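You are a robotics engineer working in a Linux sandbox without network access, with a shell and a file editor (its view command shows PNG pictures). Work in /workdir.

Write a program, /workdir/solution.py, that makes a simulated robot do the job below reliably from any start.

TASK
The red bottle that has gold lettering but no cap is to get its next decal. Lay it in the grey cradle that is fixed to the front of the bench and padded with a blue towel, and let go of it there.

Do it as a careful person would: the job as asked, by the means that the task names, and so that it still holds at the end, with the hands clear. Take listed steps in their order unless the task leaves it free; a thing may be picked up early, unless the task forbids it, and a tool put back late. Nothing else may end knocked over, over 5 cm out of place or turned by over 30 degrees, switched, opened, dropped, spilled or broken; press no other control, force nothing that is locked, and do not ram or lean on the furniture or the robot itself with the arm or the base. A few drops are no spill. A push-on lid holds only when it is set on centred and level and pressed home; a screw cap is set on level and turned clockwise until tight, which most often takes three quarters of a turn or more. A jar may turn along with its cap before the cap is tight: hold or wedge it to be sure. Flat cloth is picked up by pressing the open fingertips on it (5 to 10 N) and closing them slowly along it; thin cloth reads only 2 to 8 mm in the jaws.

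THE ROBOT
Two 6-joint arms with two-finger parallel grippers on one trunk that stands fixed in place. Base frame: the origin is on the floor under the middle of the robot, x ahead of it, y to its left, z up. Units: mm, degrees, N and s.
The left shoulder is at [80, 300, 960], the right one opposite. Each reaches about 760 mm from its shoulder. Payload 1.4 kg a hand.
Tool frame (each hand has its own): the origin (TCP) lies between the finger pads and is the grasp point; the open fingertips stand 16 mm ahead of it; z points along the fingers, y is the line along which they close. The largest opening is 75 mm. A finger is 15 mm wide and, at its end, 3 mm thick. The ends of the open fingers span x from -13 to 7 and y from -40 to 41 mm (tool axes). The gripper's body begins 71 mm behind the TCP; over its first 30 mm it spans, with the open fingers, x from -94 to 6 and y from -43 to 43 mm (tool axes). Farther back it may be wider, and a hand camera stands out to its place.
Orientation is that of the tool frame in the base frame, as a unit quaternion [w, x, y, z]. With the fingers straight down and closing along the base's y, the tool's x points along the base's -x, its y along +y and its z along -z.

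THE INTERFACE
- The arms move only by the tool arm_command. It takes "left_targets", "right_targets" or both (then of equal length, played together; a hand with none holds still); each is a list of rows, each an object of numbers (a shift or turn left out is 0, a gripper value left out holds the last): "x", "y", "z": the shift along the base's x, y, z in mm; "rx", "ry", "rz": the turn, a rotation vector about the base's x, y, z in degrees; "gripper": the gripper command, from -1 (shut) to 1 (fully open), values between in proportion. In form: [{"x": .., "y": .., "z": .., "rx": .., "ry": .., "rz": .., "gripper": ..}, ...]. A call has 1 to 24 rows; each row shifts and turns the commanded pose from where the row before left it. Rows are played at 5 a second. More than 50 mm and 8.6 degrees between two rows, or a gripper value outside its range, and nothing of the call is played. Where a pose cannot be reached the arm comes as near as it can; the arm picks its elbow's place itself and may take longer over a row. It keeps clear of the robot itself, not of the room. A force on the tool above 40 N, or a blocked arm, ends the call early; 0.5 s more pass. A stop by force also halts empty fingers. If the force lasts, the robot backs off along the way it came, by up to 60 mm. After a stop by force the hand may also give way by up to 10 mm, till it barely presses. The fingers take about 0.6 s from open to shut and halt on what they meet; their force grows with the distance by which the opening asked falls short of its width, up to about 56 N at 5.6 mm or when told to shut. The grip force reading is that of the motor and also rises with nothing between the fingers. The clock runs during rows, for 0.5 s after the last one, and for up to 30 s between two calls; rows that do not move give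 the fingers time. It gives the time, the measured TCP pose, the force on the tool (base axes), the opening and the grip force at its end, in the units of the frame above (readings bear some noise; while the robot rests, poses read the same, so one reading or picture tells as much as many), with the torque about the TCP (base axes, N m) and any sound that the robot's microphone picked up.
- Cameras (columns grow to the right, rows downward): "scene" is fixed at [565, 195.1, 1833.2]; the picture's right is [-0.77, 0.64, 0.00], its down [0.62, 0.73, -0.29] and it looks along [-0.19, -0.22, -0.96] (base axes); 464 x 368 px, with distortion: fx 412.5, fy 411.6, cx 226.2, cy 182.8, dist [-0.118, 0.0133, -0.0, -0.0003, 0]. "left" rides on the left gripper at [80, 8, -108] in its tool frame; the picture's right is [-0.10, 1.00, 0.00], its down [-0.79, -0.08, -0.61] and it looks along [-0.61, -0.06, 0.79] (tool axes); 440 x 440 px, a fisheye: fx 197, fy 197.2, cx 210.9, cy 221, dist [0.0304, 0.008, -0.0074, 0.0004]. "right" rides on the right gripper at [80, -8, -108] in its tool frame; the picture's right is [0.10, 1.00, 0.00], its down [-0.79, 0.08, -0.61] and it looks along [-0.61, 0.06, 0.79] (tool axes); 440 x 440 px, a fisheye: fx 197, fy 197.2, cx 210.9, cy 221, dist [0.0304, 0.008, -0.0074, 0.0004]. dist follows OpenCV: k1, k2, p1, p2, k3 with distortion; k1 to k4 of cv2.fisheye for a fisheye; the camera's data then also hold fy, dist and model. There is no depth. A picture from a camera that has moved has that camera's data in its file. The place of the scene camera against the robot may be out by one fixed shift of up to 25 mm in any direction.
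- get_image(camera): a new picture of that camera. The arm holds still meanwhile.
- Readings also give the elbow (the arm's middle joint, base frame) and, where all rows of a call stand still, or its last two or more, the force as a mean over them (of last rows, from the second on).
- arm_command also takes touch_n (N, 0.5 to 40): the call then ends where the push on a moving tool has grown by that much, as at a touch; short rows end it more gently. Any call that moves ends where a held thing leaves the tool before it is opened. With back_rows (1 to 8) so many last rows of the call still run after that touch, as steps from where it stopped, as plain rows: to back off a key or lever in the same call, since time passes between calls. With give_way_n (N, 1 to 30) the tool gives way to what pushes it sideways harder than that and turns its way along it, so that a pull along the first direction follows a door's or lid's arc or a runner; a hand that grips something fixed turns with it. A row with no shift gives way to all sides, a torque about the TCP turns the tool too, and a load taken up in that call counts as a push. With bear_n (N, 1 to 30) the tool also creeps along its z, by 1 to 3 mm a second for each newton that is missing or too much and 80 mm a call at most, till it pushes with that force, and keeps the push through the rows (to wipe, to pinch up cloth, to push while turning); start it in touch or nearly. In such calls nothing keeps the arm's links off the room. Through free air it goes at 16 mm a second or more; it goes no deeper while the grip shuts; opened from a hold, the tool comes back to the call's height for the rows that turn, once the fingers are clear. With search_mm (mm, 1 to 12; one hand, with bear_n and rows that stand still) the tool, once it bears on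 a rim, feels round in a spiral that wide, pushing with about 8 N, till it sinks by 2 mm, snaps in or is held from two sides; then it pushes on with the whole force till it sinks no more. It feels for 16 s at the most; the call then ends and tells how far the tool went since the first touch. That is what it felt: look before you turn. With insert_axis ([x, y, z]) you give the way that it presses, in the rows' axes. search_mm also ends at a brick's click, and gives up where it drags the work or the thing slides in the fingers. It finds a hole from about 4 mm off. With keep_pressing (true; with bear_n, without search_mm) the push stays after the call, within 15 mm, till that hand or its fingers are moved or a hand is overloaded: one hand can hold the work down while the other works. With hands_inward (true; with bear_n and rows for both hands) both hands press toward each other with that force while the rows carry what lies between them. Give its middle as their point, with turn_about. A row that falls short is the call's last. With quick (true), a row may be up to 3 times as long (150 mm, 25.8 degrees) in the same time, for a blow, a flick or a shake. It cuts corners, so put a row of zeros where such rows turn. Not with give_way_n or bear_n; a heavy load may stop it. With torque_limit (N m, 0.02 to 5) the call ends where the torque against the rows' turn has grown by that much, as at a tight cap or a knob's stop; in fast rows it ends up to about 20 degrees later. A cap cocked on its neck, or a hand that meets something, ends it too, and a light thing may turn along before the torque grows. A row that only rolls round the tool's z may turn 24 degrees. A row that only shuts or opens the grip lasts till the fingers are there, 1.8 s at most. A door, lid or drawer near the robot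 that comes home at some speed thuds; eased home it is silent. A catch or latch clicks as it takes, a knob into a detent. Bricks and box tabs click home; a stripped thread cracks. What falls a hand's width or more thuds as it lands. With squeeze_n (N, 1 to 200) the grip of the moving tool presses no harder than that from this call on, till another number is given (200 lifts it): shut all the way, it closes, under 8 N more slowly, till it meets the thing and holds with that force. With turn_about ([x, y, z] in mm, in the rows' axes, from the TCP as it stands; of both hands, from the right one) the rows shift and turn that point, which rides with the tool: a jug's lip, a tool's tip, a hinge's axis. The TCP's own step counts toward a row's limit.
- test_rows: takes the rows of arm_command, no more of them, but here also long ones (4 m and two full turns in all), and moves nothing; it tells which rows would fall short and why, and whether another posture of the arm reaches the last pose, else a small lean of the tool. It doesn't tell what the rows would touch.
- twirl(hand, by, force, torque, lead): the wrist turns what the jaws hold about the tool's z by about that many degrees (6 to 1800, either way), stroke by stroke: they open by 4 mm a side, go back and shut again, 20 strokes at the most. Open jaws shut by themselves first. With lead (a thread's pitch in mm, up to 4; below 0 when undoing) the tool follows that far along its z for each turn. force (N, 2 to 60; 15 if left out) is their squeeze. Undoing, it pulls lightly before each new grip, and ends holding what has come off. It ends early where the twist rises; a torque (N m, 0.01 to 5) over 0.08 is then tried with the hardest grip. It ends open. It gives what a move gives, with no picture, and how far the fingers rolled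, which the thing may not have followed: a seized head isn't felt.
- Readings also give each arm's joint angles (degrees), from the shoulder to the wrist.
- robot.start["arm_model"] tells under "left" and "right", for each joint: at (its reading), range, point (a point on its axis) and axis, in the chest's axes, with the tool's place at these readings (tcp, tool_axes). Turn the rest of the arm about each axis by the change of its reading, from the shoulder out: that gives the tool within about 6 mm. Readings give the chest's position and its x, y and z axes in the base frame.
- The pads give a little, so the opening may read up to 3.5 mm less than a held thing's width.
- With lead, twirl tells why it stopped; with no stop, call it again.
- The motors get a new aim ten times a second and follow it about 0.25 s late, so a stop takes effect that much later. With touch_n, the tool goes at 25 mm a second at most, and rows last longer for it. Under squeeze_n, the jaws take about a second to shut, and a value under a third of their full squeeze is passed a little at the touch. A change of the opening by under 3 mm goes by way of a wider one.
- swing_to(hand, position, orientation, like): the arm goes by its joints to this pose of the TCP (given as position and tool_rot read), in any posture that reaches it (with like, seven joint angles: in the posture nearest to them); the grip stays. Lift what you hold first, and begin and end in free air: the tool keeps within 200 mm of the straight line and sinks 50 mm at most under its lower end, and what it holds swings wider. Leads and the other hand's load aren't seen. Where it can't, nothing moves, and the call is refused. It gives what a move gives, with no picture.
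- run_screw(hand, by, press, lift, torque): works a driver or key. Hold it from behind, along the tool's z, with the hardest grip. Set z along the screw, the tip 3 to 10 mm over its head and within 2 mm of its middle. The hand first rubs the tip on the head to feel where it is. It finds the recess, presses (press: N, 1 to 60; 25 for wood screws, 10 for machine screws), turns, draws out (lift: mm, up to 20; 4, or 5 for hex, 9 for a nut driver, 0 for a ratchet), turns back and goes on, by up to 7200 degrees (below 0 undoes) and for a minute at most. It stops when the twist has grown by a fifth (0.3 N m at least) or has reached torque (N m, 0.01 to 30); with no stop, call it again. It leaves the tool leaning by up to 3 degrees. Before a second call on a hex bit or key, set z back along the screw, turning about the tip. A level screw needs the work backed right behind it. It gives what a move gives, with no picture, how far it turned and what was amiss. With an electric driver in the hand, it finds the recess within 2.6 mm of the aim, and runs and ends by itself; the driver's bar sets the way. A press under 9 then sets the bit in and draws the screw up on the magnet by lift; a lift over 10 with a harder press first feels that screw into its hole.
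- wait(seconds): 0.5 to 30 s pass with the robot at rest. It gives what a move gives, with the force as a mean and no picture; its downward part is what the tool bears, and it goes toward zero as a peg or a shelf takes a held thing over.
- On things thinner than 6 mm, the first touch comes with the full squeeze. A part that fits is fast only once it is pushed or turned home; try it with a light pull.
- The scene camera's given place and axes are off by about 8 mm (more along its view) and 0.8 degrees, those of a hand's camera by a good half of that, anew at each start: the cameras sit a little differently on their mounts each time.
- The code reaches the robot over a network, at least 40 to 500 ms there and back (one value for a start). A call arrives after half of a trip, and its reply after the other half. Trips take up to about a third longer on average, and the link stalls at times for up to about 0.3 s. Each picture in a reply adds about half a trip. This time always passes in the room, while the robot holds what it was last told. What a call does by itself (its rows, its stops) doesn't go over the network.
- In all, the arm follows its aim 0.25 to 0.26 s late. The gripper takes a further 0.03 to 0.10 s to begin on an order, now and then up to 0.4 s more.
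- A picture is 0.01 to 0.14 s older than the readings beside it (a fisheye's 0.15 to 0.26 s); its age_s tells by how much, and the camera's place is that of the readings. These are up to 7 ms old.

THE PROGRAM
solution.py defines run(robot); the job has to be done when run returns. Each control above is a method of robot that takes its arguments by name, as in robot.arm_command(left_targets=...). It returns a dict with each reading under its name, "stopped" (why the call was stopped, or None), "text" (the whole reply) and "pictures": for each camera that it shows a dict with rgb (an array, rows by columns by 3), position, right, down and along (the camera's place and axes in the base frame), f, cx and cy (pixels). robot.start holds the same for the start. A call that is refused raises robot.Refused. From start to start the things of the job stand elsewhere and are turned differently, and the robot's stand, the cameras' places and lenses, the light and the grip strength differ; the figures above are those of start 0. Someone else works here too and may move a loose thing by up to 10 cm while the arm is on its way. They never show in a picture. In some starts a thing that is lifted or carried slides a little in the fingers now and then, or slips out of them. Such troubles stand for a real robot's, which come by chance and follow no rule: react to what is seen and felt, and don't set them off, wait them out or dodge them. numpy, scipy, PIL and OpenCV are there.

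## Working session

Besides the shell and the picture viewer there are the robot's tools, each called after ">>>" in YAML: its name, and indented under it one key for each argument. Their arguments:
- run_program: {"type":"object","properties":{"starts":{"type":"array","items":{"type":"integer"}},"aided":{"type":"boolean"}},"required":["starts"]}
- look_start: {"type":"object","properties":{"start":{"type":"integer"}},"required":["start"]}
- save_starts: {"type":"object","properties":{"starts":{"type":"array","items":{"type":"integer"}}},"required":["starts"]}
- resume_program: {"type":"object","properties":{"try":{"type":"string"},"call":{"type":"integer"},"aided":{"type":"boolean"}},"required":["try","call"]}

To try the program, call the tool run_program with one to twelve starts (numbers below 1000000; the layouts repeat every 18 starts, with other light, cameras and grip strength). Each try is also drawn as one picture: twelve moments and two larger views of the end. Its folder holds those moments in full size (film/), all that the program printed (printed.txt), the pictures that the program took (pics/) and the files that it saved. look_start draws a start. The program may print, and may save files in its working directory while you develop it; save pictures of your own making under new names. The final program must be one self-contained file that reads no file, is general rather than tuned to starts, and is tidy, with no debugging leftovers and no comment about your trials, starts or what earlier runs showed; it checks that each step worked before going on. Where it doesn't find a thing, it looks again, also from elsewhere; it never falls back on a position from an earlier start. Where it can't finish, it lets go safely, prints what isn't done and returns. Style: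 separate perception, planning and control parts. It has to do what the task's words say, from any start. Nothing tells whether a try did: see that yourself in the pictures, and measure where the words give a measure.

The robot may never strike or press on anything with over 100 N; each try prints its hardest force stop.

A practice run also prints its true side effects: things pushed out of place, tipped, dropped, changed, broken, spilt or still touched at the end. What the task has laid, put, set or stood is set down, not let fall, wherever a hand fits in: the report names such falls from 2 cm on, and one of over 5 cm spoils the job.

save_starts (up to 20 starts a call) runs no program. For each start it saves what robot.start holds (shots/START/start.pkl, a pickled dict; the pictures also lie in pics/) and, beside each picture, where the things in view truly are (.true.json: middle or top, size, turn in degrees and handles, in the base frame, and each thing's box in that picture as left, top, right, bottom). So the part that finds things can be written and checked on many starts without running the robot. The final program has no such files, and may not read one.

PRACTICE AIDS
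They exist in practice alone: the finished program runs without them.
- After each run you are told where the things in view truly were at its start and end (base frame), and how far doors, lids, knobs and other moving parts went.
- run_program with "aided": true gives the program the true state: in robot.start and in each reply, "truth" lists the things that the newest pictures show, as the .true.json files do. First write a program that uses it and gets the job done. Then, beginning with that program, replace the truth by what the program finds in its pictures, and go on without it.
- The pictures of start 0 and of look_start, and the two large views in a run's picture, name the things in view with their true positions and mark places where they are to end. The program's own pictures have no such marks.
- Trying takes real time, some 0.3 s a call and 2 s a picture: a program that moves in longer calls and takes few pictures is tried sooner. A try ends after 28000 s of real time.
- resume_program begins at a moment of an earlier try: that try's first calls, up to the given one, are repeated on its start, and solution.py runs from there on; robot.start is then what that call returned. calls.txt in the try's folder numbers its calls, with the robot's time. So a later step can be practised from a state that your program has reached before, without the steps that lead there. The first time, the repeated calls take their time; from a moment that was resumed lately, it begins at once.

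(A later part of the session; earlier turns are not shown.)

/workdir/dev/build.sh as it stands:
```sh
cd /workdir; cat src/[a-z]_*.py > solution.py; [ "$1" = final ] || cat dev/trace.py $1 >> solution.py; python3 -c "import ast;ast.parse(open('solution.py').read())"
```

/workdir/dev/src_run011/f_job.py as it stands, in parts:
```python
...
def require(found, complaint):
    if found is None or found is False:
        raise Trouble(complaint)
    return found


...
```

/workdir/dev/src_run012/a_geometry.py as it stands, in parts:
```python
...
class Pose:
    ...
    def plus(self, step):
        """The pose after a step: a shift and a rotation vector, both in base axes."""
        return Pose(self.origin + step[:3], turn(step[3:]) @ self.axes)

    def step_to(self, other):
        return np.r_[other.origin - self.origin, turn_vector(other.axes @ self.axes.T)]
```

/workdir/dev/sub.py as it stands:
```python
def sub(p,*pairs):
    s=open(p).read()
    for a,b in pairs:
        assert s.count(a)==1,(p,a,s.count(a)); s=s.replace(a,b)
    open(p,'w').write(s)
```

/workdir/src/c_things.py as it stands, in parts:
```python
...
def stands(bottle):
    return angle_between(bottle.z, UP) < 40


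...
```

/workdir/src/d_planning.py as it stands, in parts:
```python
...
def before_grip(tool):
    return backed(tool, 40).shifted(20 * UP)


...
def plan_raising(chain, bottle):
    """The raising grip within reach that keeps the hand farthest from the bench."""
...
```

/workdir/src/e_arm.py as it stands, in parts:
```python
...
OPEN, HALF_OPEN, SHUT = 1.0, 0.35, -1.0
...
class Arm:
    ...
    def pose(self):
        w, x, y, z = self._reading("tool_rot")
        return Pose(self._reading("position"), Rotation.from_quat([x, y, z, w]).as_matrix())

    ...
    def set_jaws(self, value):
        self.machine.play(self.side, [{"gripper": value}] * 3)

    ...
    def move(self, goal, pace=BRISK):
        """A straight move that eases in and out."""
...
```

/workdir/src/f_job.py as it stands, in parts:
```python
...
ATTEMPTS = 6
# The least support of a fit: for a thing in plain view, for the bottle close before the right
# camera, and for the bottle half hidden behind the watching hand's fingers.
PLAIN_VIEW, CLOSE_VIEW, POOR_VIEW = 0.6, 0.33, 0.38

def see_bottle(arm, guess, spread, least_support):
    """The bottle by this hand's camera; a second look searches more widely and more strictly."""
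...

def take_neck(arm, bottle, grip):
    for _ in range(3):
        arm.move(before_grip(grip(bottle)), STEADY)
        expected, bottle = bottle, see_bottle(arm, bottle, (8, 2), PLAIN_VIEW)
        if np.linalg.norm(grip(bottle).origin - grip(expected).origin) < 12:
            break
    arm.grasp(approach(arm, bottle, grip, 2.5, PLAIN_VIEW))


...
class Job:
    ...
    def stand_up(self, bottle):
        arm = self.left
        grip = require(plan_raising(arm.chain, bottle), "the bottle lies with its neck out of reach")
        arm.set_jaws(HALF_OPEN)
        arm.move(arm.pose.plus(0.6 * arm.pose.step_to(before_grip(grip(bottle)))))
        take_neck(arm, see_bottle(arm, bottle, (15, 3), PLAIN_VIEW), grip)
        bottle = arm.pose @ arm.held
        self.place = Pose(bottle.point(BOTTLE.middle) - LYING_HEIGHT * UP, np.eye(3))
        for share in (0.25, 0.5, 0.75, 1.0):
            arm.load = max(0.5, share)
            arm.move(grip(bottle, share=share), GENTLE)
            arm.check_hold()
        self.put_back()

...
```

```bash
cd /workdir && python3 - <<'E'
import sys; sys.path.insert(0,'dev')
from sub import sub
sub('src/f_job.py',("0.6, 0.33, 0.38","0.6, 0.3, 0.38"),
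('''# The least support of a fit: for a thing in plain view, for the bottle close before the right
# camera, and for the bottle half hidden behind the watching hand's fingers.''','''# The least support of a fit: for a thing in plain view, for the bottle seen end-on between the
# jaws, and for the bottle half hidden behind the watching hand's fingers.'''),
("def take_neck(arm, bottle, grip):","def take_neck(arm, bottle, grip):\n    least_support = PLAIN_VIEW if stands(bottle) else CLOSE_VIEW"),
("grip, 2.5, PLAIN_VIEW))","grip, 2.5, least_support))"),
('''        grip = require(plan_raising(arm.chain, bottle), "the bottle lies with its neck out of reach")
        arm.set_jaws(HALF_OPEN)
        arm.move(arm.pose.plus(0.6 * arm.pose.step_to(before_grip(grip(bottle)))))
        take_neck(arm, see_bottle(arm, bottle, (15, 3), PLAIN_VIEW), grip)
''','''        arm.set_jaws(HALF_OPEN)
        for _ in range(2):
            grip = require(plan_raising(arm.chain, bottle), "the bottle lies with its neck out of reach")
            arm.move(arm.pose.plus(0.5 * arm.pose.step_to(before_grip(grip(bottle)))))
            bottle = see_bottle(arm, bottle, (15, 3), PLAIN_VIEW)
        take_neck(arm, bottle, grip)
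'''))
E
sh dev/build.sh; rm -rf dev/src_run016; cp -r src dev/src_run016
```

```text
(no output)
```

>>> run_program:
  starts: [200,201,202,203,204,205,206,207,208,209,210,211]

```text
start 200: the program ran to its end; ended at 114 s after 73 calls; force stops 0; side effects: none; picture: runs/016_start200/film.png
truly, at the start (base frame, mm): decorated bottle middle [660.0, 251.0, 982.0], turned -46.0 degrees; bottle cradle top [525.0, -56.0, 912.0], turned -90.0 degrees; gold stripe decal middle [441.0, -242.0, 880.0], its own corners [[441.0, -137.0, 880.0], [434.0, -348.0, 880.0], [441.0, -348.0, 880.0], [448.0, -137.0, 880.0]], 100% lying open; small rubber squeegee middle [477.0, -177.0, 883.0], turned -180.0 degrees; blue towel middle [455.0, -47.0, 914.0], its own corners [[503.0, 17.0, 905.0], [505.0, -112.0, 914.0], [502.0, -104.0, 923.0], [495.0, 25.0, 911.0]], 51% lying open; band decal sheet middle [616.0, -289.0, 923.0], its own corners [[499.0, -183.0, 922.0], [483.0, -372.0, 923.0], [732.0, -394.0, 923.0], [748.0, -205.0, 923.0]], 100% lying open; band decal sheet middle [616.0, -296.0, 922.0], its own corners [[494.0, -198.0, 922.0], [489.0, -388.0, 923.0], [738.0, -394.0, 923.0], [743.0, -204.0, 923.0]], 100% lying open; beige tub middle [628.0, -333.0, 899.0], turned -90.0 degrees; large rubber squeegee middle [599.0, 149.0, 883.0], turned -76.0 degrees; black tray middle [658.0, -306.0, 917.0], turned -90.0 degrees; bottle swab middle [606.0, 449.0, 886.0], turned 15.0 degrees; sponge middle [490.0, 650.0, 896.0]; wipe sachet middle [669.0, 506.0, 882.0]; stripe decal sheet middle [725.0, -308.0, 922.0], its own corners [[639.0, -200.0, 922.0], [651.0, -425.0, 922.0], [811.0, -416.0, 922.0], [799.0, -192.0, 922.0]], 100% lying open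; drinking flask middle [625.0, 565.0, 989.0], turned -90.0 degrees; seal decal middle [698.0, -134.0, 936.0], its own corners [[675.0, -128.0, 937.0], [692.0, -157.0, 936.0], [721.0, -140.0, 937.0], [704.0, -111.0, 936.0]], 100% lying open
truly, at the end (base frame, mm): decorated bottle middle [532.0, -55.0, 971.0], turned -85.0 degrees; bottle cradle top [525.0, -56.0, 912.0], turned -90.0 degrees; gold stripe decal middle [441.0, -242.0, 880.0], its own corners [[441.0, -137.0, 880.0], [434.0, -348.0, 880.0], [441.0, -348.0, 880.0], [448.0, -137.0, 880.0]], 100% lying open; small rubber squeegee middle [477.0, -177.0, 883.0], turned -180.0 degrees; blue towel middle [455.0, -47.0, 914.0], its own corners [[504.0, 16.0, 905.0], [505.0, -112.0, 914.0], [502.0, -105.0, 923.0], [495.0, 24.0, 912.0]], 51% lying open; band decal sheet middle [616.0, -289.0, 923.0], its own corners [[499.0, -183.0, 922.0], [483.0, -372.0, 923.0], [732.0, -394.0, 923.0], [748.0, -205.0, 923.0]], 100% lying open; band decal sheet middle [616.0, -296.0, 922.0], its own corners [[494.0, -198.0, 922.0], [489.0, -388.0, 923.0], [738.0, -394.0, 923.0], [743.0, -204.0, 923.0]], 100% lying open; beige tub middle [628.0, -333.0, 899.0], turned -90.0 degrees; lid middle [625.0, 565.0, 1090.0], turned -90.0 degrees; black tray middle [658.0, -306.0, 917.0], turned -90.0 degrees; large rubber squeegee middle [599.0, 149.0, 883.0], turned -76.0 degrees
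Done: the bottle lies in the cradle and the hands are clear.

start 201: the program ran to its end; ended at 144 s after 82 calls; force stops 0; side effects: none; picture: runs/016_start201/film.png
truly, at the start (base frame, mm): decorated bottle middle [469.0, 299.0, 982.0], turned 174.0 degrees; bottle cradle top [525.0, -6.0, 912.0], turned -90.0 degrees; gold stripe decal middle [441.0, -192.0, 880.0], its own corners [[441.0, -87.0, 880.0], [434.0, -298.0, 880.0], [441.0, -298.0, 880.0], [448.0, -87.0, 880.0]], 100% lying open; small rubber squeegee middle [477.0, -127.0, 883.0], turned -180.0 degrees; sponge middle [490.0, 700.0, 896.0]; band decal sheet middle [616.0, -246.0, 922.0], its own corners [[494.0, -148.0, 922.0], [489.0, -338.0, 923.0], [738.0, -344.0, 923.0], [743.0, -154.0, 923.0]], 100% lying open; band decal sheet middle [616.0, -239.0, 923.0], its own corners [[499.0, -133.0, 922.0], [483.0, -322.0, 923.0], [732.0, -344.0, 923.0], [748.0, -155.0, 923.0]], 100% lying open; beige tub middle [628.0, -283.0, 899.0], turned -90.0 degrees; wad of backing paper middle [447.0, 858.0, 898.0], turned -90.0 degrees; blue towel middle [455.0, 3.0, 914.0], its own corners [[503.0, 67.0, 905.0], [505.0, -62.0, 914.0], [502.0, -54.0, 923.0], [495.0, 75.0, 911.0]], 51% lying open; black tray middle [658.0, -256.0, 917.0], turned -90.0 degrees; wad of backing paper middle [471.0, 928.0, 898.0], turned -90.0 degrees; bottle swab middle [606.0, 499.0, 886.0], turned 15.0 degrees; stripe decal sheet middle [725.0, -258.0, 922.0], its own corners [[639.0, -150.0, 922.0], [651.0, -375.0, 922.0], [811.0, -366.0, 922.0], [799.0, -142.0, 922.0]], 100% lying open
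truly, at the end (base frame, mm): decorated bottle middle [536.0, -5.0, 971.0], turned 112.0 degrees; bottle cradle top [525.0, -6.0, 912.0], turned -90.0 degrees; gold stripe decal middle [441.0, -192.0, 880.0], its own corners [[441.0, -87.0, 880.0], [434.0, -298.0, 880.0], [441.0, -298.0, 880.0], [448.0, -87.0, 880.0]], 100% lying open; small rubber squeegee middle [477.0, -127.0, 883.0], turned -180.0 degrees; band decal sheet middle [616.0, -246.0, 922.0], its own corners [[494.0, -148.0, 922.0], [489.0, -338.0, 923.0], [738.0, -344.0, 923.0], [743.0, -154.0, 923.0]], 100% lying open; band decal sheet middle [616.0, -239.0, 923.0], its own corners [[499.0, -133.0, 922.0], [483.0, -322.0, 923.0], [732.0, -344.0, 923.0], [748.0, -155.0, 923.0]], 100% lying open; large rubber squeegee middle [599.0, 199.0, 883.0], turned -76.0 degrees; blue towel middle [447.0, -6.0, 914.0], its own corners [[498.0, 68.0, 905.0], [505.0, -62.0, 914.0], [484.0, -75.0, 921.0], [484.0, 56.0, 923.0]], 56% lying open; beige tub middle [628.0, -283.0, 899.0], turned -90.0 degrees; black tray middle [658.0, -256.0, 917.0], turned -90.0 degrees
Done: the bottle lies in the cradle and the hands are clear.

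start 202: the program ran to its end; ended at 98 s after 62 calls; force stops 0; side effects: none; picture: runs/016_start202/film.png
truly, at the start (base frame, mm): decorated bottle middle [496.0, 242.0, 982.0], turned 163.0 degrees; bottle cradle top [425.0, -106.0, 912.0], turned -90.0 degrees; gold stripe decal middle [341.0, -292.0, 880.0], its own corners [[341.0, -187.0, 880.0], [334.0, -398.0, 880.0], [341.0, -398.0, 880.0], [348.0, -187.0, 880.0]], 100% lying open; drinking flask middle [525.0, 515.0, 989.0], turned -90.0 degrees; bottle swab middle [506.0, 399.0, 886.0], turned 15.0 degrees; lid middle [525.0, 515.0, 1090.0], turned -90.0 degrees; small rubber squeegee middle [377.0, -227.0, 883.0], turned -180.0 degrees; large rubber squeegee middle [499.0, 99.0, 883.0], turned -76.0 degrees; band decal sheet middle [516.0, -346.0, 922.0], its own corners [[394.0, -248.0, 922.0], [389.0, -438.0, 923.0], [638.0, -444.0, 923.0], [643.0, -254.0, 923.0]], 100% lying open; band decal sheet middle [516.0, -339.0, 923.0], its own corners [[399.0, -233.0, 922.0], [383.0, -422.0, 923.0], [632.0, -444.0, 923.0], [648.0, -255.0, 923.0]], 100% lying open; beige tub middle [528.0, -383.0, 899.0], turned -90.0 degrees; sponge middle [390.0, 600.0, 896.0]; wipe sachet middle [569.0, 456.0, 882.0]; black tray middle [558.0, -356.0, 917.0], turned -90.0 degrees; blue towel middle [355.0, -97.0, 914.0], its own corners [[403.0, -33.0, 905.0], [405.0, -162.0, 914.0], [402.0, -154.0, 923.0], [395.0, -25.0, 911.0]], 51% lying open; stripe decal sheet middle [625.0, -358.0, 922.0], its own corners [[539.0, -250.0, 922.0], [551.0, -475.0, 922.0], [711.0, -466.0, 922.0], [699.0, -242.0, 922.0]], 100% lying open
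truly, at the end (base frame, mm): decorated bottle middle [435.0, -106.0, 971.0], turned 113.0 degrees; bottle cradle top [425.0, -106.0, 912.0], turned -90.0 degrees; gold stripe decal middle [341.0, -292.0, 880.0], its own corners [[341.0, -187.0, 880.0], [334.0, -398.0, 880.0], [341.0, -398.0, 880.0], [348.0, -187.0, 880.0]], 100% lying open; small rubber squeegee middle [377.0, -227.0, 883.0], turned -180.0 degrees; lid middle [525.0, 515.0, 1090.0], turned -90.0 degrees; band decal sheet middle [516.0, -339.0, 923.0], its own corners [[399.0, -233.0, 922.0], [383.0, -422.0, 923.0], [632.0, -444.0, 923.0], [648.0, -255.0, 923.0]], 100% lying open; band decal sheet middle [516.0, -346.0, 922.0], its own corners [[394.0, -248.0, 922.0], [389.0, -438.0, 923.0], [638.0, -444.0, 923.0], [643.0, -254.0, 923.0]], 100% lying open; blue towel middle [355.0, -97.0, 914.0], its own corners [[404.0, -34.0, 905.0], [405.0, -162.0, 914.0], [402.0, -156.0, 923.0], [394.0, -26.0, 913.0]], 51% lying open; beige tub middle [528.0, -383.0, 899.0], turned -90.0 degrees; drinking flask middle [525.0, 515.0, 989.0], turned -90.0 degrees; black tray middle [558.0, -356.0, 917.0], turned -90.0 degrees; bottle swab middle [506.0, 399.0, 886.0], turned 15.0 degrees; seal decal middle [598.0, -184.0, 936.0], its own corners [[575.0, -178.0, 937.0], [592.0, -207.0, 936.0], [621.0, -190.0, 937.0], [604.0, -161.0, 936.0]], 100% lying open; large rubber squeegee middle [499.0, 99.0, 883.0], turned -76.0 degrees; stripe decal sheet middle [625.0, -358.0, 922.0], its own corners [[539.0, -250.0, 922.0], [551.0, -475.0, 922.0], [711.0, -466.0, 922.0], [699.0, -242.0, 922.0]], 100% lying open; sponge middle [390.0, 600.0, 896.0]
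Done: the bottle lies in the cradle and the hands are clear.

start 203: the program ran to its end; ended at 117 s after 68 calls; force stops 0; side effects: none; picture: runs/016_start203/film.png
truly, at the start (base frame, mm): decorated bottle middle [620.0, 310.0, 982.0], turned 176.0 degrees; bottle cradle top [525.0, -56.0, 912.0], turned -90.0 degrees; gold stripe decal middle [441.0, -242.0, 880.0], its own corners [[441.0, -137.0, 880.0], [434.0, -348.0, 880.0], [441.0, -348.0, 880.0], [448.0, -137.0, 880.0]], 100% lying open; small rubber squeegee middle [477.0, -177.0, 883.0], turned -180.0 degrees; blue towel middle [455.0, -47.0, 914.0], its own corners [[503.0, 17.0, 905.0], [505.0, -112.0, 914.0], [502.0, -104.0, 923.0], [495.0, 25.0, 911.0]], 51% lying open; band decal sheet middle [616.0, -289.0, 923.0], its own corners [[499.0, -183.0, 922.0], [483.0, -372.0, 923.0], [732.0, -394.0, 923.0], [748.0, -205.0, 923.0]], 100% lying open; band decal sheet middle [616.0, -296.0, 922.0], its own corners [[494.0, -198.0, 922.0], [489.0, -388.0, 923.0], [738.0, -394.0, 923.0], [743.0, -204.0, 923.0]], 100% lying open; beige tub middle [628.0, -333.0, 899.0], turned -90.0 degrees; large rubber squeegee middle [599.0, 149.0, 883.0], turned -76.0 degrees; black tray middle [658.0, -306.0, 917.0], turned -90.0 degrees; bottle swab middle [606.0, 449.0, 886.0], turned 15.0 degrees; sponge middle [490.0, 650.0, 896.0]; wipe sachet middle [669.0, 506.0, 882.0]; stripe decal sheet middle [725.0, -308.0, 922.0], its own corners [[639.0, -200.0, 922.0], [651.0, -425.0, 922.0], [811.0, -416.0, 922.0], [799.0, -192.0, 922.0]], 100% lying open; drinking flask middle [625.0, 565.0, 989.0], turned -90.0 degrees; seal decal middle [698.0, -134.0, 936.0], its own corners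 [[675.0, -128.0, 937.0], [692.0, -157.0, 936.0], [721.0, -140.0, 937.0], [704.0, -111.0, 936.0]], 100% lying open
truly, at the end (base frame, mm): decorated bottle middle [533.0, -55.0, 971.0], turned 112.0 degrees; bottle cradle top [525.0, -56.0, 912.0], turned -90.0 degrees; gold stripe decal middle [441.0, -242.0, 880.0], its own corners [[441.0, -137.0, 880.0], [434.0, -348.0, 880.0], [441.0, -348.0, 880.0], [448.0, -137.0, 880.0]], 100% lying open; small rubber squeegee middle [477.0, -177.0, 883.0], turned -180.0 degrees; blue towel middle [455.0, -47.0, 914.0], its own corners [[503.0, 16.0, 905.0], [505.0, -112.0, 913.0], [503.0, -105.0, 923.0], [494.0, 25.0, 912.0]], 51% lying open; band decal sheet middle [616.0, -289.0, 923.0], its own corners [[499.0, -183.0, 922.0], [483.0, -372.0, 923.0], [732.0, -394.0, 923.0], [748.0, -205.0, 923.0]], 100% lying open; band decal sheet middle [616.0, -296.0, 922.0], its own corners [[494.0, -198.0, 922.0], [489.0, -388.0, 923.0], [738.0, -394.0, 923.0], [743.0, -204.0, 923.0]], 100% lying open; beige tub middle [628.0, -333.0, 899.0], turned -90.0 degrees; lid middle [625.0, 565.0, 1090.0], turned -90.0 degrees; black tray middle [658.0, -306.0, 917.0], turned -90.0 degrees; large rubber squeegee middle [599.0, 149.0, 883.0], turned -76.0 degrees
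Done: the bottle lies in the cradle and the hands are clear.

start 204: the program ran to its end; ended at 97 s after 64 calls; force stops 0; side effects: none; picture: runs/016_start204/film.png
truly, at the start (base frame, mm): decorated bottle middle [524.0, 254.0, 982.0], turned -92.0 degrees; bottle cradle top [475.0, -56.0, 912.0], turned -90.0 degrees; gold stripe decal middle [391.0, -242.0, 880.0], its own corners [[391.0, -137.0, 880.0], [384.0, -348.0, 880.0], [391.0, -348.0, 880.0], [398.0, -137.0, 880.0]], 100% lying open; small rubber squeegee middle [427.0, -177.0, 883.0], turned -180.0 degrees; band decal sheet middle [566.0, -289.0, 923.0], its own corners [[449.0, -183.0, 922.0], [433.0, -372.0, 923.0], [682.0, -394.0, 923.0], [698.0, -205.0, 923.0]], 100% lying open; band decal sheet middle [566.0, -296.0, 922.0], its own corners [[444.0, -198.0, 922.0], [439.0, -388.0, 923.0], [688.0, -394.0, 923.0], [693.0, -204.0, 923.0]], 100% lying open; blue towel middle [405.0, -47.0, 914.0], its own corners [[453.0, 17.0, 905.0], [455.0, -112.0, 914.0], [452.0, -104.0, 923.0], [445.0, 25.0, 911.0]], 51% lying open; beige tub middle [578.0, -333.0, 899.0], turned -90.0 degrees; large rubber squeegee middle [549.0, 149.0, 883.0], turned -76.0 degrees; black tray middle [608.0, -306.0, 917.0], turned -90.0 degrees; bottle swab middle [556.0, 449.0, 886.0], turned 15.0 degrees; stripe decal sheet middle [675.0, -308.0, 922.0], its own corners [[589.0, -200.0, 922.0], [601.0, -425.0, 922.0], [761.0, -416.0, 922.0], [749.0, -192.0, 922.0]], 100% lying open; wipe sachet middle [619.0, 506.0, 882.0]; sponge middle [440.0, 650.0, 896.0]; seal decal middle [648.0, -134.0, 936.0], its own corners [[625.0, -128.0, 937.0], [642.0, -157.0, 936.0], [671.0, -140.0, 937.0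], [654.0, -111.0, 936.0]], 100% lying open; drinking flask middle [575.0, 565.0, 989.0], turned -90.0 degrees
truly, at the end (base frame, mm): decorated bottle middle [484.0, -55.0, 971.0], turned -100.0 degrees; bottle cradle top [475.0, -56.0, 912.0], turned -90.0 degrees; gold stripe decal middle [391.0, -242.0, 880.0], its own corners [[391.0, -137.0, 880.0], [384.0, -348.0, 880.0], [391.0, -348.0, 880.0], [398.0, -137.0, 880.0]], 100% lying open; small rubber squeegee middle [427.0, -177.0, 883.0], turned -180.0 degrees; band decal sheet middle [566.0, -289.0, 923.0], its own corners [[449.0, -183.0, 922.0], [433.0, -372.0, 923.0], [682.0, -394.0, 923.0], [698.0, -205.0, 923.0]], 100% lying open; band decal sheet middle [566.0, -296.0, 922.0], its own corners [[444.0, -198.0, 922.0], [439.0, -388.0, 923.0], [688.0, -394.0, 923.0], [693.0, -204.0, 923.0]], 100% lying open; blue towel middle [405.0, -47.0, 914.0], its own corners [[454.0, 16.0, 905.0], [455.0, -112.0, 914.0], [452.0, -105.0, 923.0], [445.0, 24.0, 913.0]], 51% lying open; lid middle [575.0, 565.0, 1090.0], turned -90.0 degrees; beige tub middle [578.0, -333.0, 899.0], turned -90.0 degrees; large rubber squeegee middle [549.0, 149.0, 883.0], turned -76.0 degrees; black tray middle [608.0, -306.0, 917.0], turned -90.0 degrees; drinking flask middle [575.0, 565.0, 989.0], turned -90.0 degrees; bottle swab middle [556.0, 449.0, 886.0], turned 15.0 degrees; stripe decal sheet middle [675.0, -308.0, 922.0], its own corners [[589.0, -200.0, 922.0], [601.0, -425.0, 922.0], [761.0, -416.0, 922.0], [749.0, -192.0, 922.0]], 100% lying open; seal decal middle [648.0, -134.0, 936.0], its own corners [[625.0, -128.0, 937.0], [642.0, -157.0, 936.0], [671.0, -140.0, 937.0], [654.0, -111.0, 936.0]], 100% lying open
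Done: the bottle lies in the cradle and the hands are clear.

start 205: the program ran to its end; ended at 111 s after 74 calls; force stops 0; side effects: none; picture: runs/016_start205/film.png
truly, at the start (base frame, mm): decorated bottle middle [622.0, 323.0, 982.0], turned -74.0 degrees; bottle cradle top [525.0, -6.0, 912.0], turned -90.0 degrees; gold stripe decal middle [441.0, -192.0, 880.0], its own corners [[441.0, -87.0, 880.0], [434.0, -298.0, 880.0], [441.0, -298.0, 880.0], [448.0, -87.0, 880.0]], 100% lying open; small rubber squeegee middle [477.0, -127.0, 883.0], turned -180.0 degrees; large rubber squeegee middle [599.0, 199.0, 883.0], turned -76.0 degrees; band decal sheet middle [616.0, -246.0, 922.0], its own corners [[494.0, -148.0, 922.0], [489.0, -338.0, 923.0], [738.0, -344.0, 923.0], [743.0, -154.0, 923.0]], 100% lying open; band decal sheet middle [616.0, -239.0, 923.0], its own corners [[499.0, -133.0, 922.0], [483.0, -322.0, 923.0], [732.0, -344.0, 923.0], [748.0, -155.0, 923.0]], 100% lying open; beige tub middle [628.0, -283.0, 899.0], turned -90.0 degrees; blue towel middle [455.0, 3.0, 914.0], its own corners [[503.0, 67.0, 905.0], [505.0, -62.0, 914.0], [502.0, -54.0, 923.0], [495.0, 75.0, 911.0]], 51% lying open; black tray middle [658.0, -256.0, 917.0], turned -90.0 degrees; bottle swab middle [606.0, 499.0, 886.0], turned 15.0 degrees; stripe decal sheet middle [725.0, -258.0, 922.0], its own corners [[639.0, -150.0, 922.0], [651.0, -375.0, 922.0], [811.0, -366.0, 922.0], [799.0, -142.0, 922.0]], 100% lying open; sponge middle [490.0, 700.0, 896.0]; wipe sachet middle [669.0, 556.0, 882.0]; seal decal middle [698.0, -84.0, 936.0], its own corners [[675.0, -78.0, 937.0], [692.0, -107.0, 936.0], [721.0, -90.0, 937.0], [704.0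, -61.0, 936.0]], 100% lying open
truly, at the end (base frame, mm): decorated bottle middle [531.0, -8.0, 970.0], turned -96.0 degrees; bottle cradle top [525.0, -6.0, 912.0], turned -90.0 degrees; gold stripe decal middle [441.0, -192.0, 880.0], its own corners [[441.0, -87.0, 880.0], [434.0, -298.0, 880.0], [441.0, -298.0, 880.0], [448.0, -87.0, 880.0]], 100% lying open; small rubber squeegee middle [477.0, -127.0, 883.0], turned -180.0 degrees; band decal sheet middle [616.0, -246.0, 922.0], its own corners [[494.0, -148.0, 922.0], [489.0, -338.0, 923.0], [738.0, -344.0, 923.0], [743.0, -154.0, 923.0]], 100% lying open; band decal sheet middle [616.0, -239.0, 923.0], its own corners [[499.0, -133.0, 922.0], [483.0, -322.0, 923.0], [732.0, -344.0, 923.0], [748.0, -155.0, 923.0]], 100% lying open; beige tub middle [628.0, -283.0, 899.0], turned -90.0 degrees; blue towel middle [455.0, 2.0, 914.0], its own corners [[504.0, 66.0, 905.0], [505.0, -62.0, 914.0], [502.0, -56.0, 923.0], [495.0, 74.0, 913.0]], 51% lying open; large rubber squeegee middle [599.0, 199.0, 883.0], turned -76.0 degrees; black tray middle [658.0, -256.0, 917.0], turned -90.0 degrees
Done: the bottle lies in the cradle and the hands are clear.

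start 206: the program ran to its end; ended at 523 s after 303 calls; force stops 0; side effects: none; picture: runs/016_start206/film.png
truly, at the start (base frame, mm): decorated bottle middle [498.0, 260.0, 982.0], turned -3.0 degrees; bottle cradle top [475.0, -106.0, 912.0], turned -90.0 degrees; gold stripe decal middle [391.0, -292.0, 880.0], its own corners [[391.0, -187.0, 880.0], [384.0, -398.0, 880.0], [391.0, -398.0, 880.0], [398.0, -187.0, 880.0]], 100% lying open; small rubber squeegee middle [427.0, -227.0, 883.0], turned -180.0 degrees; blue towel middle [405.0, -97.0, 914.0], its own corners [[453.0, -33.0, 905.0], [455.0, -162.0, 914.0], [452.0, -154.0, 923.0], [445.0, -25.0, 911.0]], 51% lying open; band decal sheet middle [566.0, -339.0, 923.0], its own corners [[449.0, -233.0, 922.0], [433.0, -422.0, 923.0], [682.0, -444.0, 923.0], [698.0, -255.0, 923.0]], 100% lying open; band decal sheet middle [566.0, -346.0, 922.0], its own corners [[444.0, -248.0, 922.0], [439.0, -438.0, 923.0], [688.0, -444.0, 923.0], [693.0, -254.0, 923.0]], 100% lying open; beige tub middle [578.0, -383.0, 899.0], turned -90.0 degrees; black tray middle [608.0, -356.0, 917.0], turned -90.0 degrees; large rubber squeegee middle [549.0, 99.0, 883.0], turned -76.0 degrees; bottle swab middle [556.0, 399.0, 886.0], turned 15.0 degrees; sponge middle [440.0, 600.0, 896.0]; wipe sachet middle [619.0, 456.0, 882.0]; drinking flask middle [575.0, 515.0, 989.0], turned -90.0 degrees; stripe decal sheet middle [675.0, -358.0, 922.0], its own corners [[589.0, -250.0, 922.0], [601.0, -475.0, 922.0], [761.0, -466.0, 922.0], [749.0, -242.0, 922.0]], 100% lying open; lid middle [575.0, 515.0, 1090.0], turned -90.0 degrees
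truly, at the end (base frame, mm): decorated bottle middle [483.0, -107.0, 971.0], turned -82.0 degrees; bottle cradle top [475.0, -106.0, 912.0], turned -90.0 degrees; gold stripe decal middle [391.0, -292.0, 880.0], its own corners [[391.0, -187.0, 880.0], [384.0, -398.0, 880.0], [391.0, -398.0, 880.0], [398.0, -187.0, 880.0]], 100% lying open; small rubber squeegee middle [427.0, -227.0, 883.0], turned -180.0 degrees; blue towel middle [405.0, -97.0, 914.0], its own corners [[454.0, -34.0, 904.0], [455.0, -162.0, 913.0], [453.0, -154.0, 923.0], [444.0, -25.0, 908.0]], 52% lying open; lid middle [575.0, 515.0, 1090.0], turned -90.0 degrees; band decal sheet middle [566.0, -339.0, 923.0], its own corners [[449.0, -233.0, 922.0], [433.0, -422.0, 923.0], [682.0, -444.0, 923.0], [698.0, -255.0, 923.0]], 100% lying open; band decal sheet middle [566.0, -346.0, 922.0], its own corners [[444.0, -248.0, 922.0], [439.0, -438.0, 923.0], [688.0, -444.0, 923.0], [693.0, -254.0, 923.0]], 100% lying open; beige tub middle [578.0, -383.0, 899.0], turned -90.0 degrees; black tray middle [608.0, -356.0, 917.0], turned -90.0 degrees; drinking flask middle [575.0, 515.0, 989.0], turned -90.0 degrees; large rubber squeegee middle [545.0, 104.0, 883.0], turned -73.0 degrees; bottle swab middle [556.0, 399.0, 886.0], turned 15.0 degrees; sponge middle [440.0, 600.0, 896.0]; stripe decal sheet middle [675.0, -358.0, 922.0], its own corners [[589.0, -250.0, 922.0], [601.0, -475.0, 922.0], [761.0, -466.0, 922.0], [749.0, -242.0, 922.0]], 100% lying open
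Starting over: the right hand does not hold the bottle.
Starting over: the bottle does not stand.
Starting over: the bottle does not stand.
Starting over: the bottle does not stand.
Done: the bottle lies in the cradle and the hands are clear.

start 207: the program ran to its end; ended at 127 s after 77 calls; force stops 0; side effects: none; picture: runs/016_start207/film.png
truly, at the start (base frame, mm): decorated bottle middle [661.0, 304.0, 982.0], turned 96.0 degrees; bottle cradle top [525.0, -6.0, 912.0], turned -90.0 degrees; gold stripe decal middle [441.0, -192.0, 880.0], its own corners [[441.0, -87.0, 880.0], [434.0, -298.0, 880.0], [441.0, -298.0, 880.0], [448.0, -87.0, 880.0]], 100% lying open; small rubber squeegee middle [477.0, -127.0, 883.0], turned -180.0 degrees; large rubber squeegee middle [599.0, 199.0, 883.0], turned -76.0 degrees; band decal sheet middle [616.0, -246.0, 922.0], its own corners [[494.0, -148.0, 922.0], [489.0, -338.0, 923.0], [738.0, -344.0, 923.0], [743.0, -154.0, 923.0]], 100% lying open; band decal sheet middle [616.0, -239.0, 923.0], its own corners [[499.0, -133.0, 922.0], [483.0, -322.0, 923.0], [732.0, -344.0, 923.0], [748.0, -155.0, 923.0]], 100% lying open; beige tub middle [628.0, -283.0, 899.0], turned -90.0 degrees; blue towel middle [455.0, 3.0, 914.0], its own corners [[503.0, 67.0, 905.0], [505.0, -62.0, 914.0], [502.0, -54.0, 923.0], [495.0, 75.0, 911.0]], 51% lying open; black tray middle [658.0, -256.0, 917.0], turned -90.0 degrees; bottle swab middle [606.0, 499.0, 886.0], turned 15.0 degrees; stripe decal sheet middle [725.0, -258.0, 922.0], its own corners [[639.0, -150.0, 922.0], [651.0, -375.0, 922.0], [811.0, -366.0, 922.0], [799.0, -142.0, 922.0]], 100% lying open; sponge middle [490.0, 700.0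, 896.0]; wipe sachet middle [669.0, 556.0, 882.0]
truly, at the end (base frame, mm): decorated bottle middle [531.0, -7.0, 970.0], turned 81.0 degrees; bottle cradle top [525.0, -6.0, 912.0], turned -90.0 degrees; gold stripe decal middle [441.0, -192.0, 880.0], its own corners [[441.0, -87.0, 880.0], [434.0, -298.0, 880.0], [441.0, -298.0, 880.0], [448.0, -87.0, 880.0]], 100% lying open; small rubber squeegee middle [477.0, -127.0, 883.0], turned -180.0 degrees; band decal sheet middle [616.0, -246.0, 922.0], its own corners [[494.0, -148.0, 922.0], [489.0, -338.0, 923.0], [738.0, -344.0, 923.0], [743.0, -154.0, 923.0]], 100% lying open; band decal sheet middle [616.0, -239.0, 923.0], its own corners [[499.0, -133.0, 922.0], [483.0, -322.0, 923.0], [732.0, -344.0, 923.0], [748.0, -155.0, 923.0]], 100% lying open; beige tub middle [628.0, -283.0, 899.0], turned -90.0 degrees; blue towel middle [455.0, 2.0, 914.0], its own corners [[504.0, 66.0, 905.0], [505.0, -62.0, 914.0], [502.0, -56.0, 923.0], [495.0, 74.0, 913.0]], 51% lying open; large rubber squeegee middle [599.0, 199.0, 883.0], turned -76.0 degrees; black tray middle [658.0, -256.0, 917.0], turned -90.0 degrees
Done: the bottle lies in the cradle and the hands are clear.

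start 208: the program ran to its end; ended at 102 s after 65 calls; force stops 0; side effects: none; picture: runs/016_start208/film.png
truly, at the start (base frame, mm): decorated bottle middle [412.0, 217.0, 982.0], turned 155.0 degrees; bottle cradle top [475.0, -106.0, 912.0], turned -90.0 degrees; gold stripe decal middle [391.0, -292.0, 880.0], its own corners [[391.0, -187.0, 880.0], [384.0, -398.0, 880.0], [391.0, -398.0, 880.0], [398.0, -187.0, 880.0]], 100% lying open; small rubber squeegee middle [427.0, -227.0, 883.0], turned -180.0 degrees; blue towel middle [405.0, -97.0, 914.0], its own corners [[453.0, -33.0, 905.0], [455.0, -162.0, 914.0], [452.0, -154.0, 923.0], [445.0, -25.0, 911.0]], 51% lying open; band decal sheet middle [566.0, -339.0, 923.0], its own corners [[449.0, -233.0, 922.0], [433.0, -422.0, 923.0], [682.0, -444.0, 923.0], [698.0, -255.0, 923.0]], 100% lying open; band decal sheet middle [566.0, -346.0, 922.0], its own corners [[444.0, -248.0, 922.0], [439.0, -438.0, 923.0], [688.0, -444.0, 923.0], [693.0, -254.0, 923.0]], 100% lying open; sponge middle [440.0, 600.0, 896.0]; beige tub middle [578.0, -383.0, 899.0], turned -90.0 degrees; black tray middle [608.0, -356.0, 917.0], turned -90.0 degrees; bottle swab middle [556.0, 399.0, 886.0], turned 15.0 degrees; drinking flask middle [575.0, 515.0, 989.0], turned -90.0 degrees; seal decal middle [648.0, -184.0, 936.0], its own corners [[625.0, -178.0, 937.0], [642.0, -207.0, 936.0], [671.0, -190.0, 937.0], [654.0, -161.0, 936.0]], 100% lying open; large rubber squeegee middle [549.0, 99.0, 883.0], turned -76.0 degrees; stripe decal sheet middle [675.0, -358.0, 922.0], its own corners [[589.0, -250.0, 922.0], [601.0, -475.0, 922.0], [761.0, -466.0, 922.0], [749.0, -242.0, 922.0]], 100%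 lying open; pink tub middle [690.0, -177.0, 906.0], turned -101.0 degrees
truly, at the end (base frame, mm): decorated bottle middle [481.0, -106.0, 970.0], turned 111.0 degrees; bottle cradle top [475.0, -106.0, 912.0], turned -90.0 degrees; gold stripe decal middle [391.0, -292.0, 880.0], its own corners [[391.0, -187.0, 880.0], [384.0, -398.0, 880.0], [391.0, -398.0, 880.0], [398.0, -187.0, 880.0]], 100% lying open; small rubber squeegee middle [427.0, -227.0, 883.0], turned -180.0 degrees; blue towel middle [405.0, -97.0, 914.0], its own corners [[453.0, -34.0, 905.0], [455.0, -162.0, 913.0], [453.0, -155.0, 923.0], [444.0, -25.0, 912.0]], 51% lying open; lid middle [575.0, 515.0, 1090.0], turned -90.0 degrees; band decal sheet middle [566.0, -339.0, 923.0], its own corners [[449.0, -233.0, 922.0], [433.0, -422.0, 923.0], [682.0, -444.0, 923.0], [698.0, -255.0, 923.0]], 100% lying open; band decal sheet middle [566.0, -346.0, 922.0], its own corners [[444.0, -248.0, 922.0], [439.0, -438.0, 923.0], [688.0, -444.0, 923.0], [693.0, -254.0, 923.0]], 100% lying open; beige tub middle [578.0, -383.0, 899.0], turned -90.0 degrees; drinking flask middle [575.0, 515.0, 989.0], turned -90.0 degrees; black tray middle [608.0, -356.0, 917.0], turned -90.0 degrees; large rubber squeegee middle [549.0, 99.0, 883.0], turned -76.0 degrees; bottle swab middle [556.0, 399.0, 886.0], turned 15.0 degrees; seal decal middle [648.0, -184.0, 936.0], its own corners [[625.0, -178.0, 937.0], [642.0, -207.0, 936.0], [671.0, -190.0, 937.0], [654.0, -161.0, 936.0]], 100% lying open; stripe decal sheet middle [675.0, -358.0, 922.0], its own corners [[589.0, -250.0, 922.0], [601.0, -475.0, 922.0], [761.0, -466.0, 922.0], [749.0, -242.0, 922.0]], 100% lying open
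Done: the bottle lies in the cradle and the hands are clear.

start 209: the program ran to its end; ended at 109 s after 68 calls; force stops 0; side effects: none; picture: runs/016_start209/film.png
truly, at the start (base frame, mm): decorated bottle middle [518.0, 253.0, 982.0], turned -87.0 degrees; bottle cradle top [525.0, -56.0, 912.0], turned -90.0 degrees; gold stripe decal middle [441.0, -242.0, 880.0], its own corners [[441.0, -137.0, 880.0], [434.0, -348.0, 880.0], [441.0, -348.0, 880.0], [448.0, -137.0, 880.0]], 100% lying open; small rubber squeegee middle [477.0, -177.0, 883.0], turned -180.0 degrees; blue towel middle [455.0, -47.0, 914.0], its own corners [[503.0, 17.0, 905.0], [505.0, -112.0, 914.0], [502.0, -104.0, 923.0], [495.0, 25.0, 911.0]], 51% lying open; band decal sheet middle [616.0, -289.0, 923.0], its own corners [[499.0, -183.0, 922.0], [483.0, -372.0, 923.0], [732.0, -394.0, 923.0], [748.0, -205.0, 923.0]], 100% lying open; band decal sheet middle [616.0, -296.0, 922.0], its own corners [[494.0, -198.0, 922.0], [489.0, -388.0, 923.0], [738.0, -394.0, 923.0], [743.0, -204.0, 923.0]], 100% lying open; beige tub middle [628.0, -333.0, 899.0], turned -90.0 degrees; large rubber squeegee middle [599.0, 149.0, 883.0], turned -76.0 degrees; black tray middle [658.0, -306.0, 917.0], turned -90.0 degrees; bottle swab middle [606.0, 449.0, 886.0], turned 15.0 degrees; sponge middle [490.0, 650.0, 896.0]; wipe sachet middle [669.0, 506.0, 882.0]; stripe decal sheet middle [725.0, -308.0, 922.0], its own corners [[639.0, -200.0, 922.0], [651.0, -425.0, 922.0], [811.0, -416.0, 922.0], [799.0, -192.0, 922.0]], 100% lying open; drinking flask middle [625.0, 565.0, 989.0], turned -90.0 degrees; seal decal middle [698.0, -134.0, 936.0], its own corners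 [[675.0, -128.0, 937.0], [692.0, -157.0, 936.0], [721.0, -140.0, 937.0], [704.0, -111.0, 936.0]], 100% lying open
truly, at the end (base frame, mm): decorated bottle middle [533.0, -54.0, 971.0], turned -100.0 degrees; bottle cradle top [525.0, -56.0, 912.0], turned -90.0 degrees; gold stripe decal middle [441.0, -242.0, 880.0], its own corners [[441.0, -137.0, 880.0], [434.0, -348.0, 880.0], [441.0, -348.0, 880.0], [448.0, -137.0, 880.0]], 100% lying open; small rubber squeegee middle [477.0, -177.0, 883.0], turned -180.0 degrees; blue towel middle [455.0, -47.0, 914.0], its own corners [[504.0, 16.0, 905.0], [505.0, -112.0, 914.0], [502.0, -106.0, 923.0], [494.0, 24.0, 913.0]], 51% lying open; band decal sheet middle [616.0, -289.0, 923.0], its own corners [[499.0, -183.0, 922.0], [483.0, -372.0, 923.0], [732.0, -394.0, 923.0], [748.0, -205.0, 923.0]], 100% lying open; band decal sheet middle [616.0, -296.0, 922.0], its own corners [[494.0, -198.0, 922.0], [489.0, -388.0, 923.0], [738.0, -394.0, 923.0], [743.0, -204.0, 923.0]], 100% lying open; lid middle [625.0, 565.0, 1090.0], turned -90.0 degrees; beige tub middle [628.0, -333.0, 899.0], turned -90.0 degrees; large rubber squeegee middle [599.0, 149.0, 883.0], turned -76.0 degrees; black tray middle [658.0, -306.0, 917.0], turned -90.0 degrees; drinking flask middle [625.0, 565.0, 989.0], turned -90.0 degrees
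Done: the bottle lies in the cradle and the hands are clear.

start 210: the program ran to its end; ended at 102 s after 62 calls; force stops 0; side effects: none; picture: runs/016_start210/film.png
truly, at the start (base frame, mm): decorated bottle middle [456.0, 268.0, 982.0], turned 92.0 degrees; bottle cradle top [475.0, -56.0, 912.0], turned -90.0 degrees; gold stripe decal middle [391.0, -242.0, 880.0], its own corners [[391.0, -137.0, 880.0], [384.0, -348.0, 880.0], [391.0, -348.0, 880.0], [398.0, -137.0, 880.0]], 100% lying open; small rubber squeegee middle [427.0, -177.0, 883.0], turned -180.0 degrees; band decal sheet middle [566.0, -289.0, 923.0], its own corners [[449.0, -183.0, 922.0], [433.0, -372.0, 923.0], [682.0, -394.0, 923.0], [698.0, -205.0, 923.0]], 100% lying open; band decal sheet middle [566.0, -296.0, 922.0], its own corners [[444.0, -198.0, 922.0], [439.0, -388.0, 923.0], [688.0, -394.0, 923.0], [693.0, -204.0, 923.0]], 100% lying open; blue towel middle [405.0, -47.0, 914.0], its own corners [[453.0, 17.0, 905.0], [455.0, -112.0, 914.0], [452.0, -104.0, 923.0], [445.0, 25.0, 911.0]], 51% lying open; beige tub middle [578.0, -333.0, 899.0], turned -90.0 degrees; black tray middle [608.0, -306.0, 917.0], turned -90.0 degrees; sponge middle [440.0, 650.0, 896.0]; bottle swab middle [556.0, 449.0, 886.0], turned 15.0 degrees; large rubber squeegee middle [549.0, 149.0, 883.0], turned -76.0 degrees; drinking flask middle [575.0, 565.0, 989.0], turned -90.0 degrees; stripe decal sheet middle [675.0, -308.0, 922.0], its own corners [[589.0, -200.0, 922.0], [601.0, -425.0, 922.0], [761.0, -416.0, 922.0], [749.0, -192.0, 922.0]], 100% lying open; seal decal middle [648.0, -134.0, 936.0], its own corners [[625.0, -128.0, 937.0], [642.0, -157.0,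 936.0], [671.0, -140.0, 937.0], [654.0, -111.0, 936.0]], 100% lying open; lid middle [575.0, 565.0, 1090.0], turned -90.0 degrees
truly, at the end (base frame, mm): decorated bottle middle [481.0, -55.0, 971.0], turned 79.0 degrees; bottle cradle top [475.0, -56.0, 912.0], turned -90.0 degrees; gold stripe decal middle [391.0, -242.0, 880.0], its own corners [[391.0, -137.0, 880.0], [384.0, -348.0, 880.0], [391.0, -348.0, 880.0], [398.0, -137.0, 880.0]], 100% lying open; small rubber squeegee middle [427.0, -177.0, 883.0], turned -180.0 degrees; band decal sheet middle [566.0, -289.0, 923.0], its own corners [[449.0, -183.0, 922.0], [433.0, -372.0, 923.0], [682.0, -394.0, 923.0], [698.0, -205.0, 923.0]], 100% lying open; band decal sheet middle [566.0, -296.0, 922.0], its own corners [[444.0, -198.0, 922.0], [439.0, -388.0, 923.0], [688.0, -394.0, 923.0], [693.0, -204.0, 923.0]], 100% lying open; blue towel middle [405.0, -47.0, 914.0], its own corners [[454.0, 16.0, 905.0], [455.0, -112.0, 914.0], [452.0, -106.0, 923.0], [444.0, 24.0, 912.0]], 51% lying open; beige tub middle [578.0, -333.0, 899.0], turned -90.0 degrees; lid middle [575.0, 565.0, 1090.0], turned -90.0 degrees; black tray middle [608.0, -306.0, 917.0], turned -90.0 degrees; large rubber squeegee middle [549.0, 149.0, 883.0], turned -76.0 degrees; drinking flask middle [575.0, 565.0, 989.0], turned -90.0 degrees; bottle swab middle [556.0, 449.0, 886.0], turned 15.0 degrees; seal decal middle [648.0, -134.0, 936.0], its own corners [[625.0, -128.0, 937.0], [642.0, -157.0, 936.0], [671.0, -140.0, 937.0], [654.0, -111.0, 936.0]], 100% lying open; stripe decal sheet middle [675.0, -308.0, 922.0], its own corners [[589.0, -200.0, 922.0], [601.0, -425.0, 922.0], [761.0, -416.0, 922.0], [749.0, -192.0, 922.0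]], 100% lying open
Done: the bottle lies in the cradle and the hands are clear.

start 211: the program ran to its end; ended at 108 s after 64 calls; force stops 0; side effects: none; picture: runs/016_start211/film.png
truly, at the start (base frame, mm): decorated bottle middle [547.0, 242.0, 982.0], turned 2.0 degrees; bottle cradle top [575.0, -56.0, 912.0], turned -90.0 degrees; gold stripe decal middle [491.0, -242.0, 880.0], its own corners [[491.0, -137.0, 880.0], [484.0, -348.0, 880.0], [491.0, -348.0, 880.0], [498.0, -137.0, 880.0]], 100% lying open; small rubber squeegee middle [527.0, -177.0, 883.0], turned -180.0 degrees; band decal sheet middle [666.0, -289.0, 923.0], its own corners [[549.0, -183.0, 922.0], [533.0, -372.0, 923.0], [782.0, -394.0, 923.0], [798.0, -205.0, 923.0]], 100% lying open; band decal sheet middle [666.0, -296.0, 922.0], its own corners [[544.0, -198.0, 922.0], [539.0, -388.0, 923.0], [788.0, -394.0, 923.0], [793.0, -204.0, 923.0]], 100% lying open; blue towel middle [505.0, -47.0, 914.0], its own corners [[553.0, 17.0, 905.0], [555.0, -112.0, 914.0], [552.0, -104.0, 923.0], [545.0, 25.0, 911.0]], 51% lying open; beige tub middle [678.0, -333.0, 899.0], turned -90.0 degrees; black tray middle [708.0, -306.0, 917.0], turned -90.0 degrees; large rubber squeegee middle [649.0, 149.0, 883.0], turned -76.0 degrees; stripe decal sheet middle [775.0, -308.0, 922.0], its own corners [[689.0, -200.0, 922.0], [701.0, -425.0, 922.0], [861.0, -416.0, 922.0], [849.0, -192.0, 922.0]], 100% lying open; seal decal middle [748.0, -134.0, 936.0], its own corners [[725.0, -128.0, 937.0], [742.0, -157.0, 936.0], [771.0, -140.0, 937.0], [754.0, -111.0, 936.0]], 100% lying open; sponge middle [540.0, 650.0, 896.0]; bottle swab middle [656.0, 449.0, 886.0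], turned 15.0 degrees; pink tub middle [790.0, -127.0, 906.0], turned -101.0 degrees
truly, at the end (base frame, mm): decorated bottle middle [580.0, -55.0, 970.0], turned -45.0 degrees; bottle cradle top [575.0, -56.0, 912.0], turned -90.0 degrees; gold stripe decal middle [491.0, -242.0, 880.0], its own corners [[491.0, -137.0, 880.0], [484.0, -348.0, 880.0], [491.0, -348.0, 880.0], [498.0, -137.0, 880.0]], 100% lying open; small rubber squeegee middle [527.0, -177.0, 883.0], turned -180.0 degrees; blue towel middle [505.0, -47.0, 914.0], its own corners [[554.0, 16.0, 905.0], [555.0, -112.0, 914.0], [552.0, -106.0, 923.0], [544.0, 24.0, 913.0]], 51% lying open; band decal sheet middle [666.0, -289.0, 923.0], its own corners [[549.0, -183.0, 922.0], [533.0, -372.0, 923.0], [782.0, -394.0, 923.0], [798.0, -205.0, 923.0]], 100% lying open; band decal sheet middle [666.0, -296.0, 922.0], its own corners [[544.0, -198.0, 922.0], [539.0, -388.0, 923.0], [788.0, -394.0, 923.0], [793.0, -204.0, 923.0]], 100% lying open
Done: the bottle lies in the cradle and the hands are clear.
```

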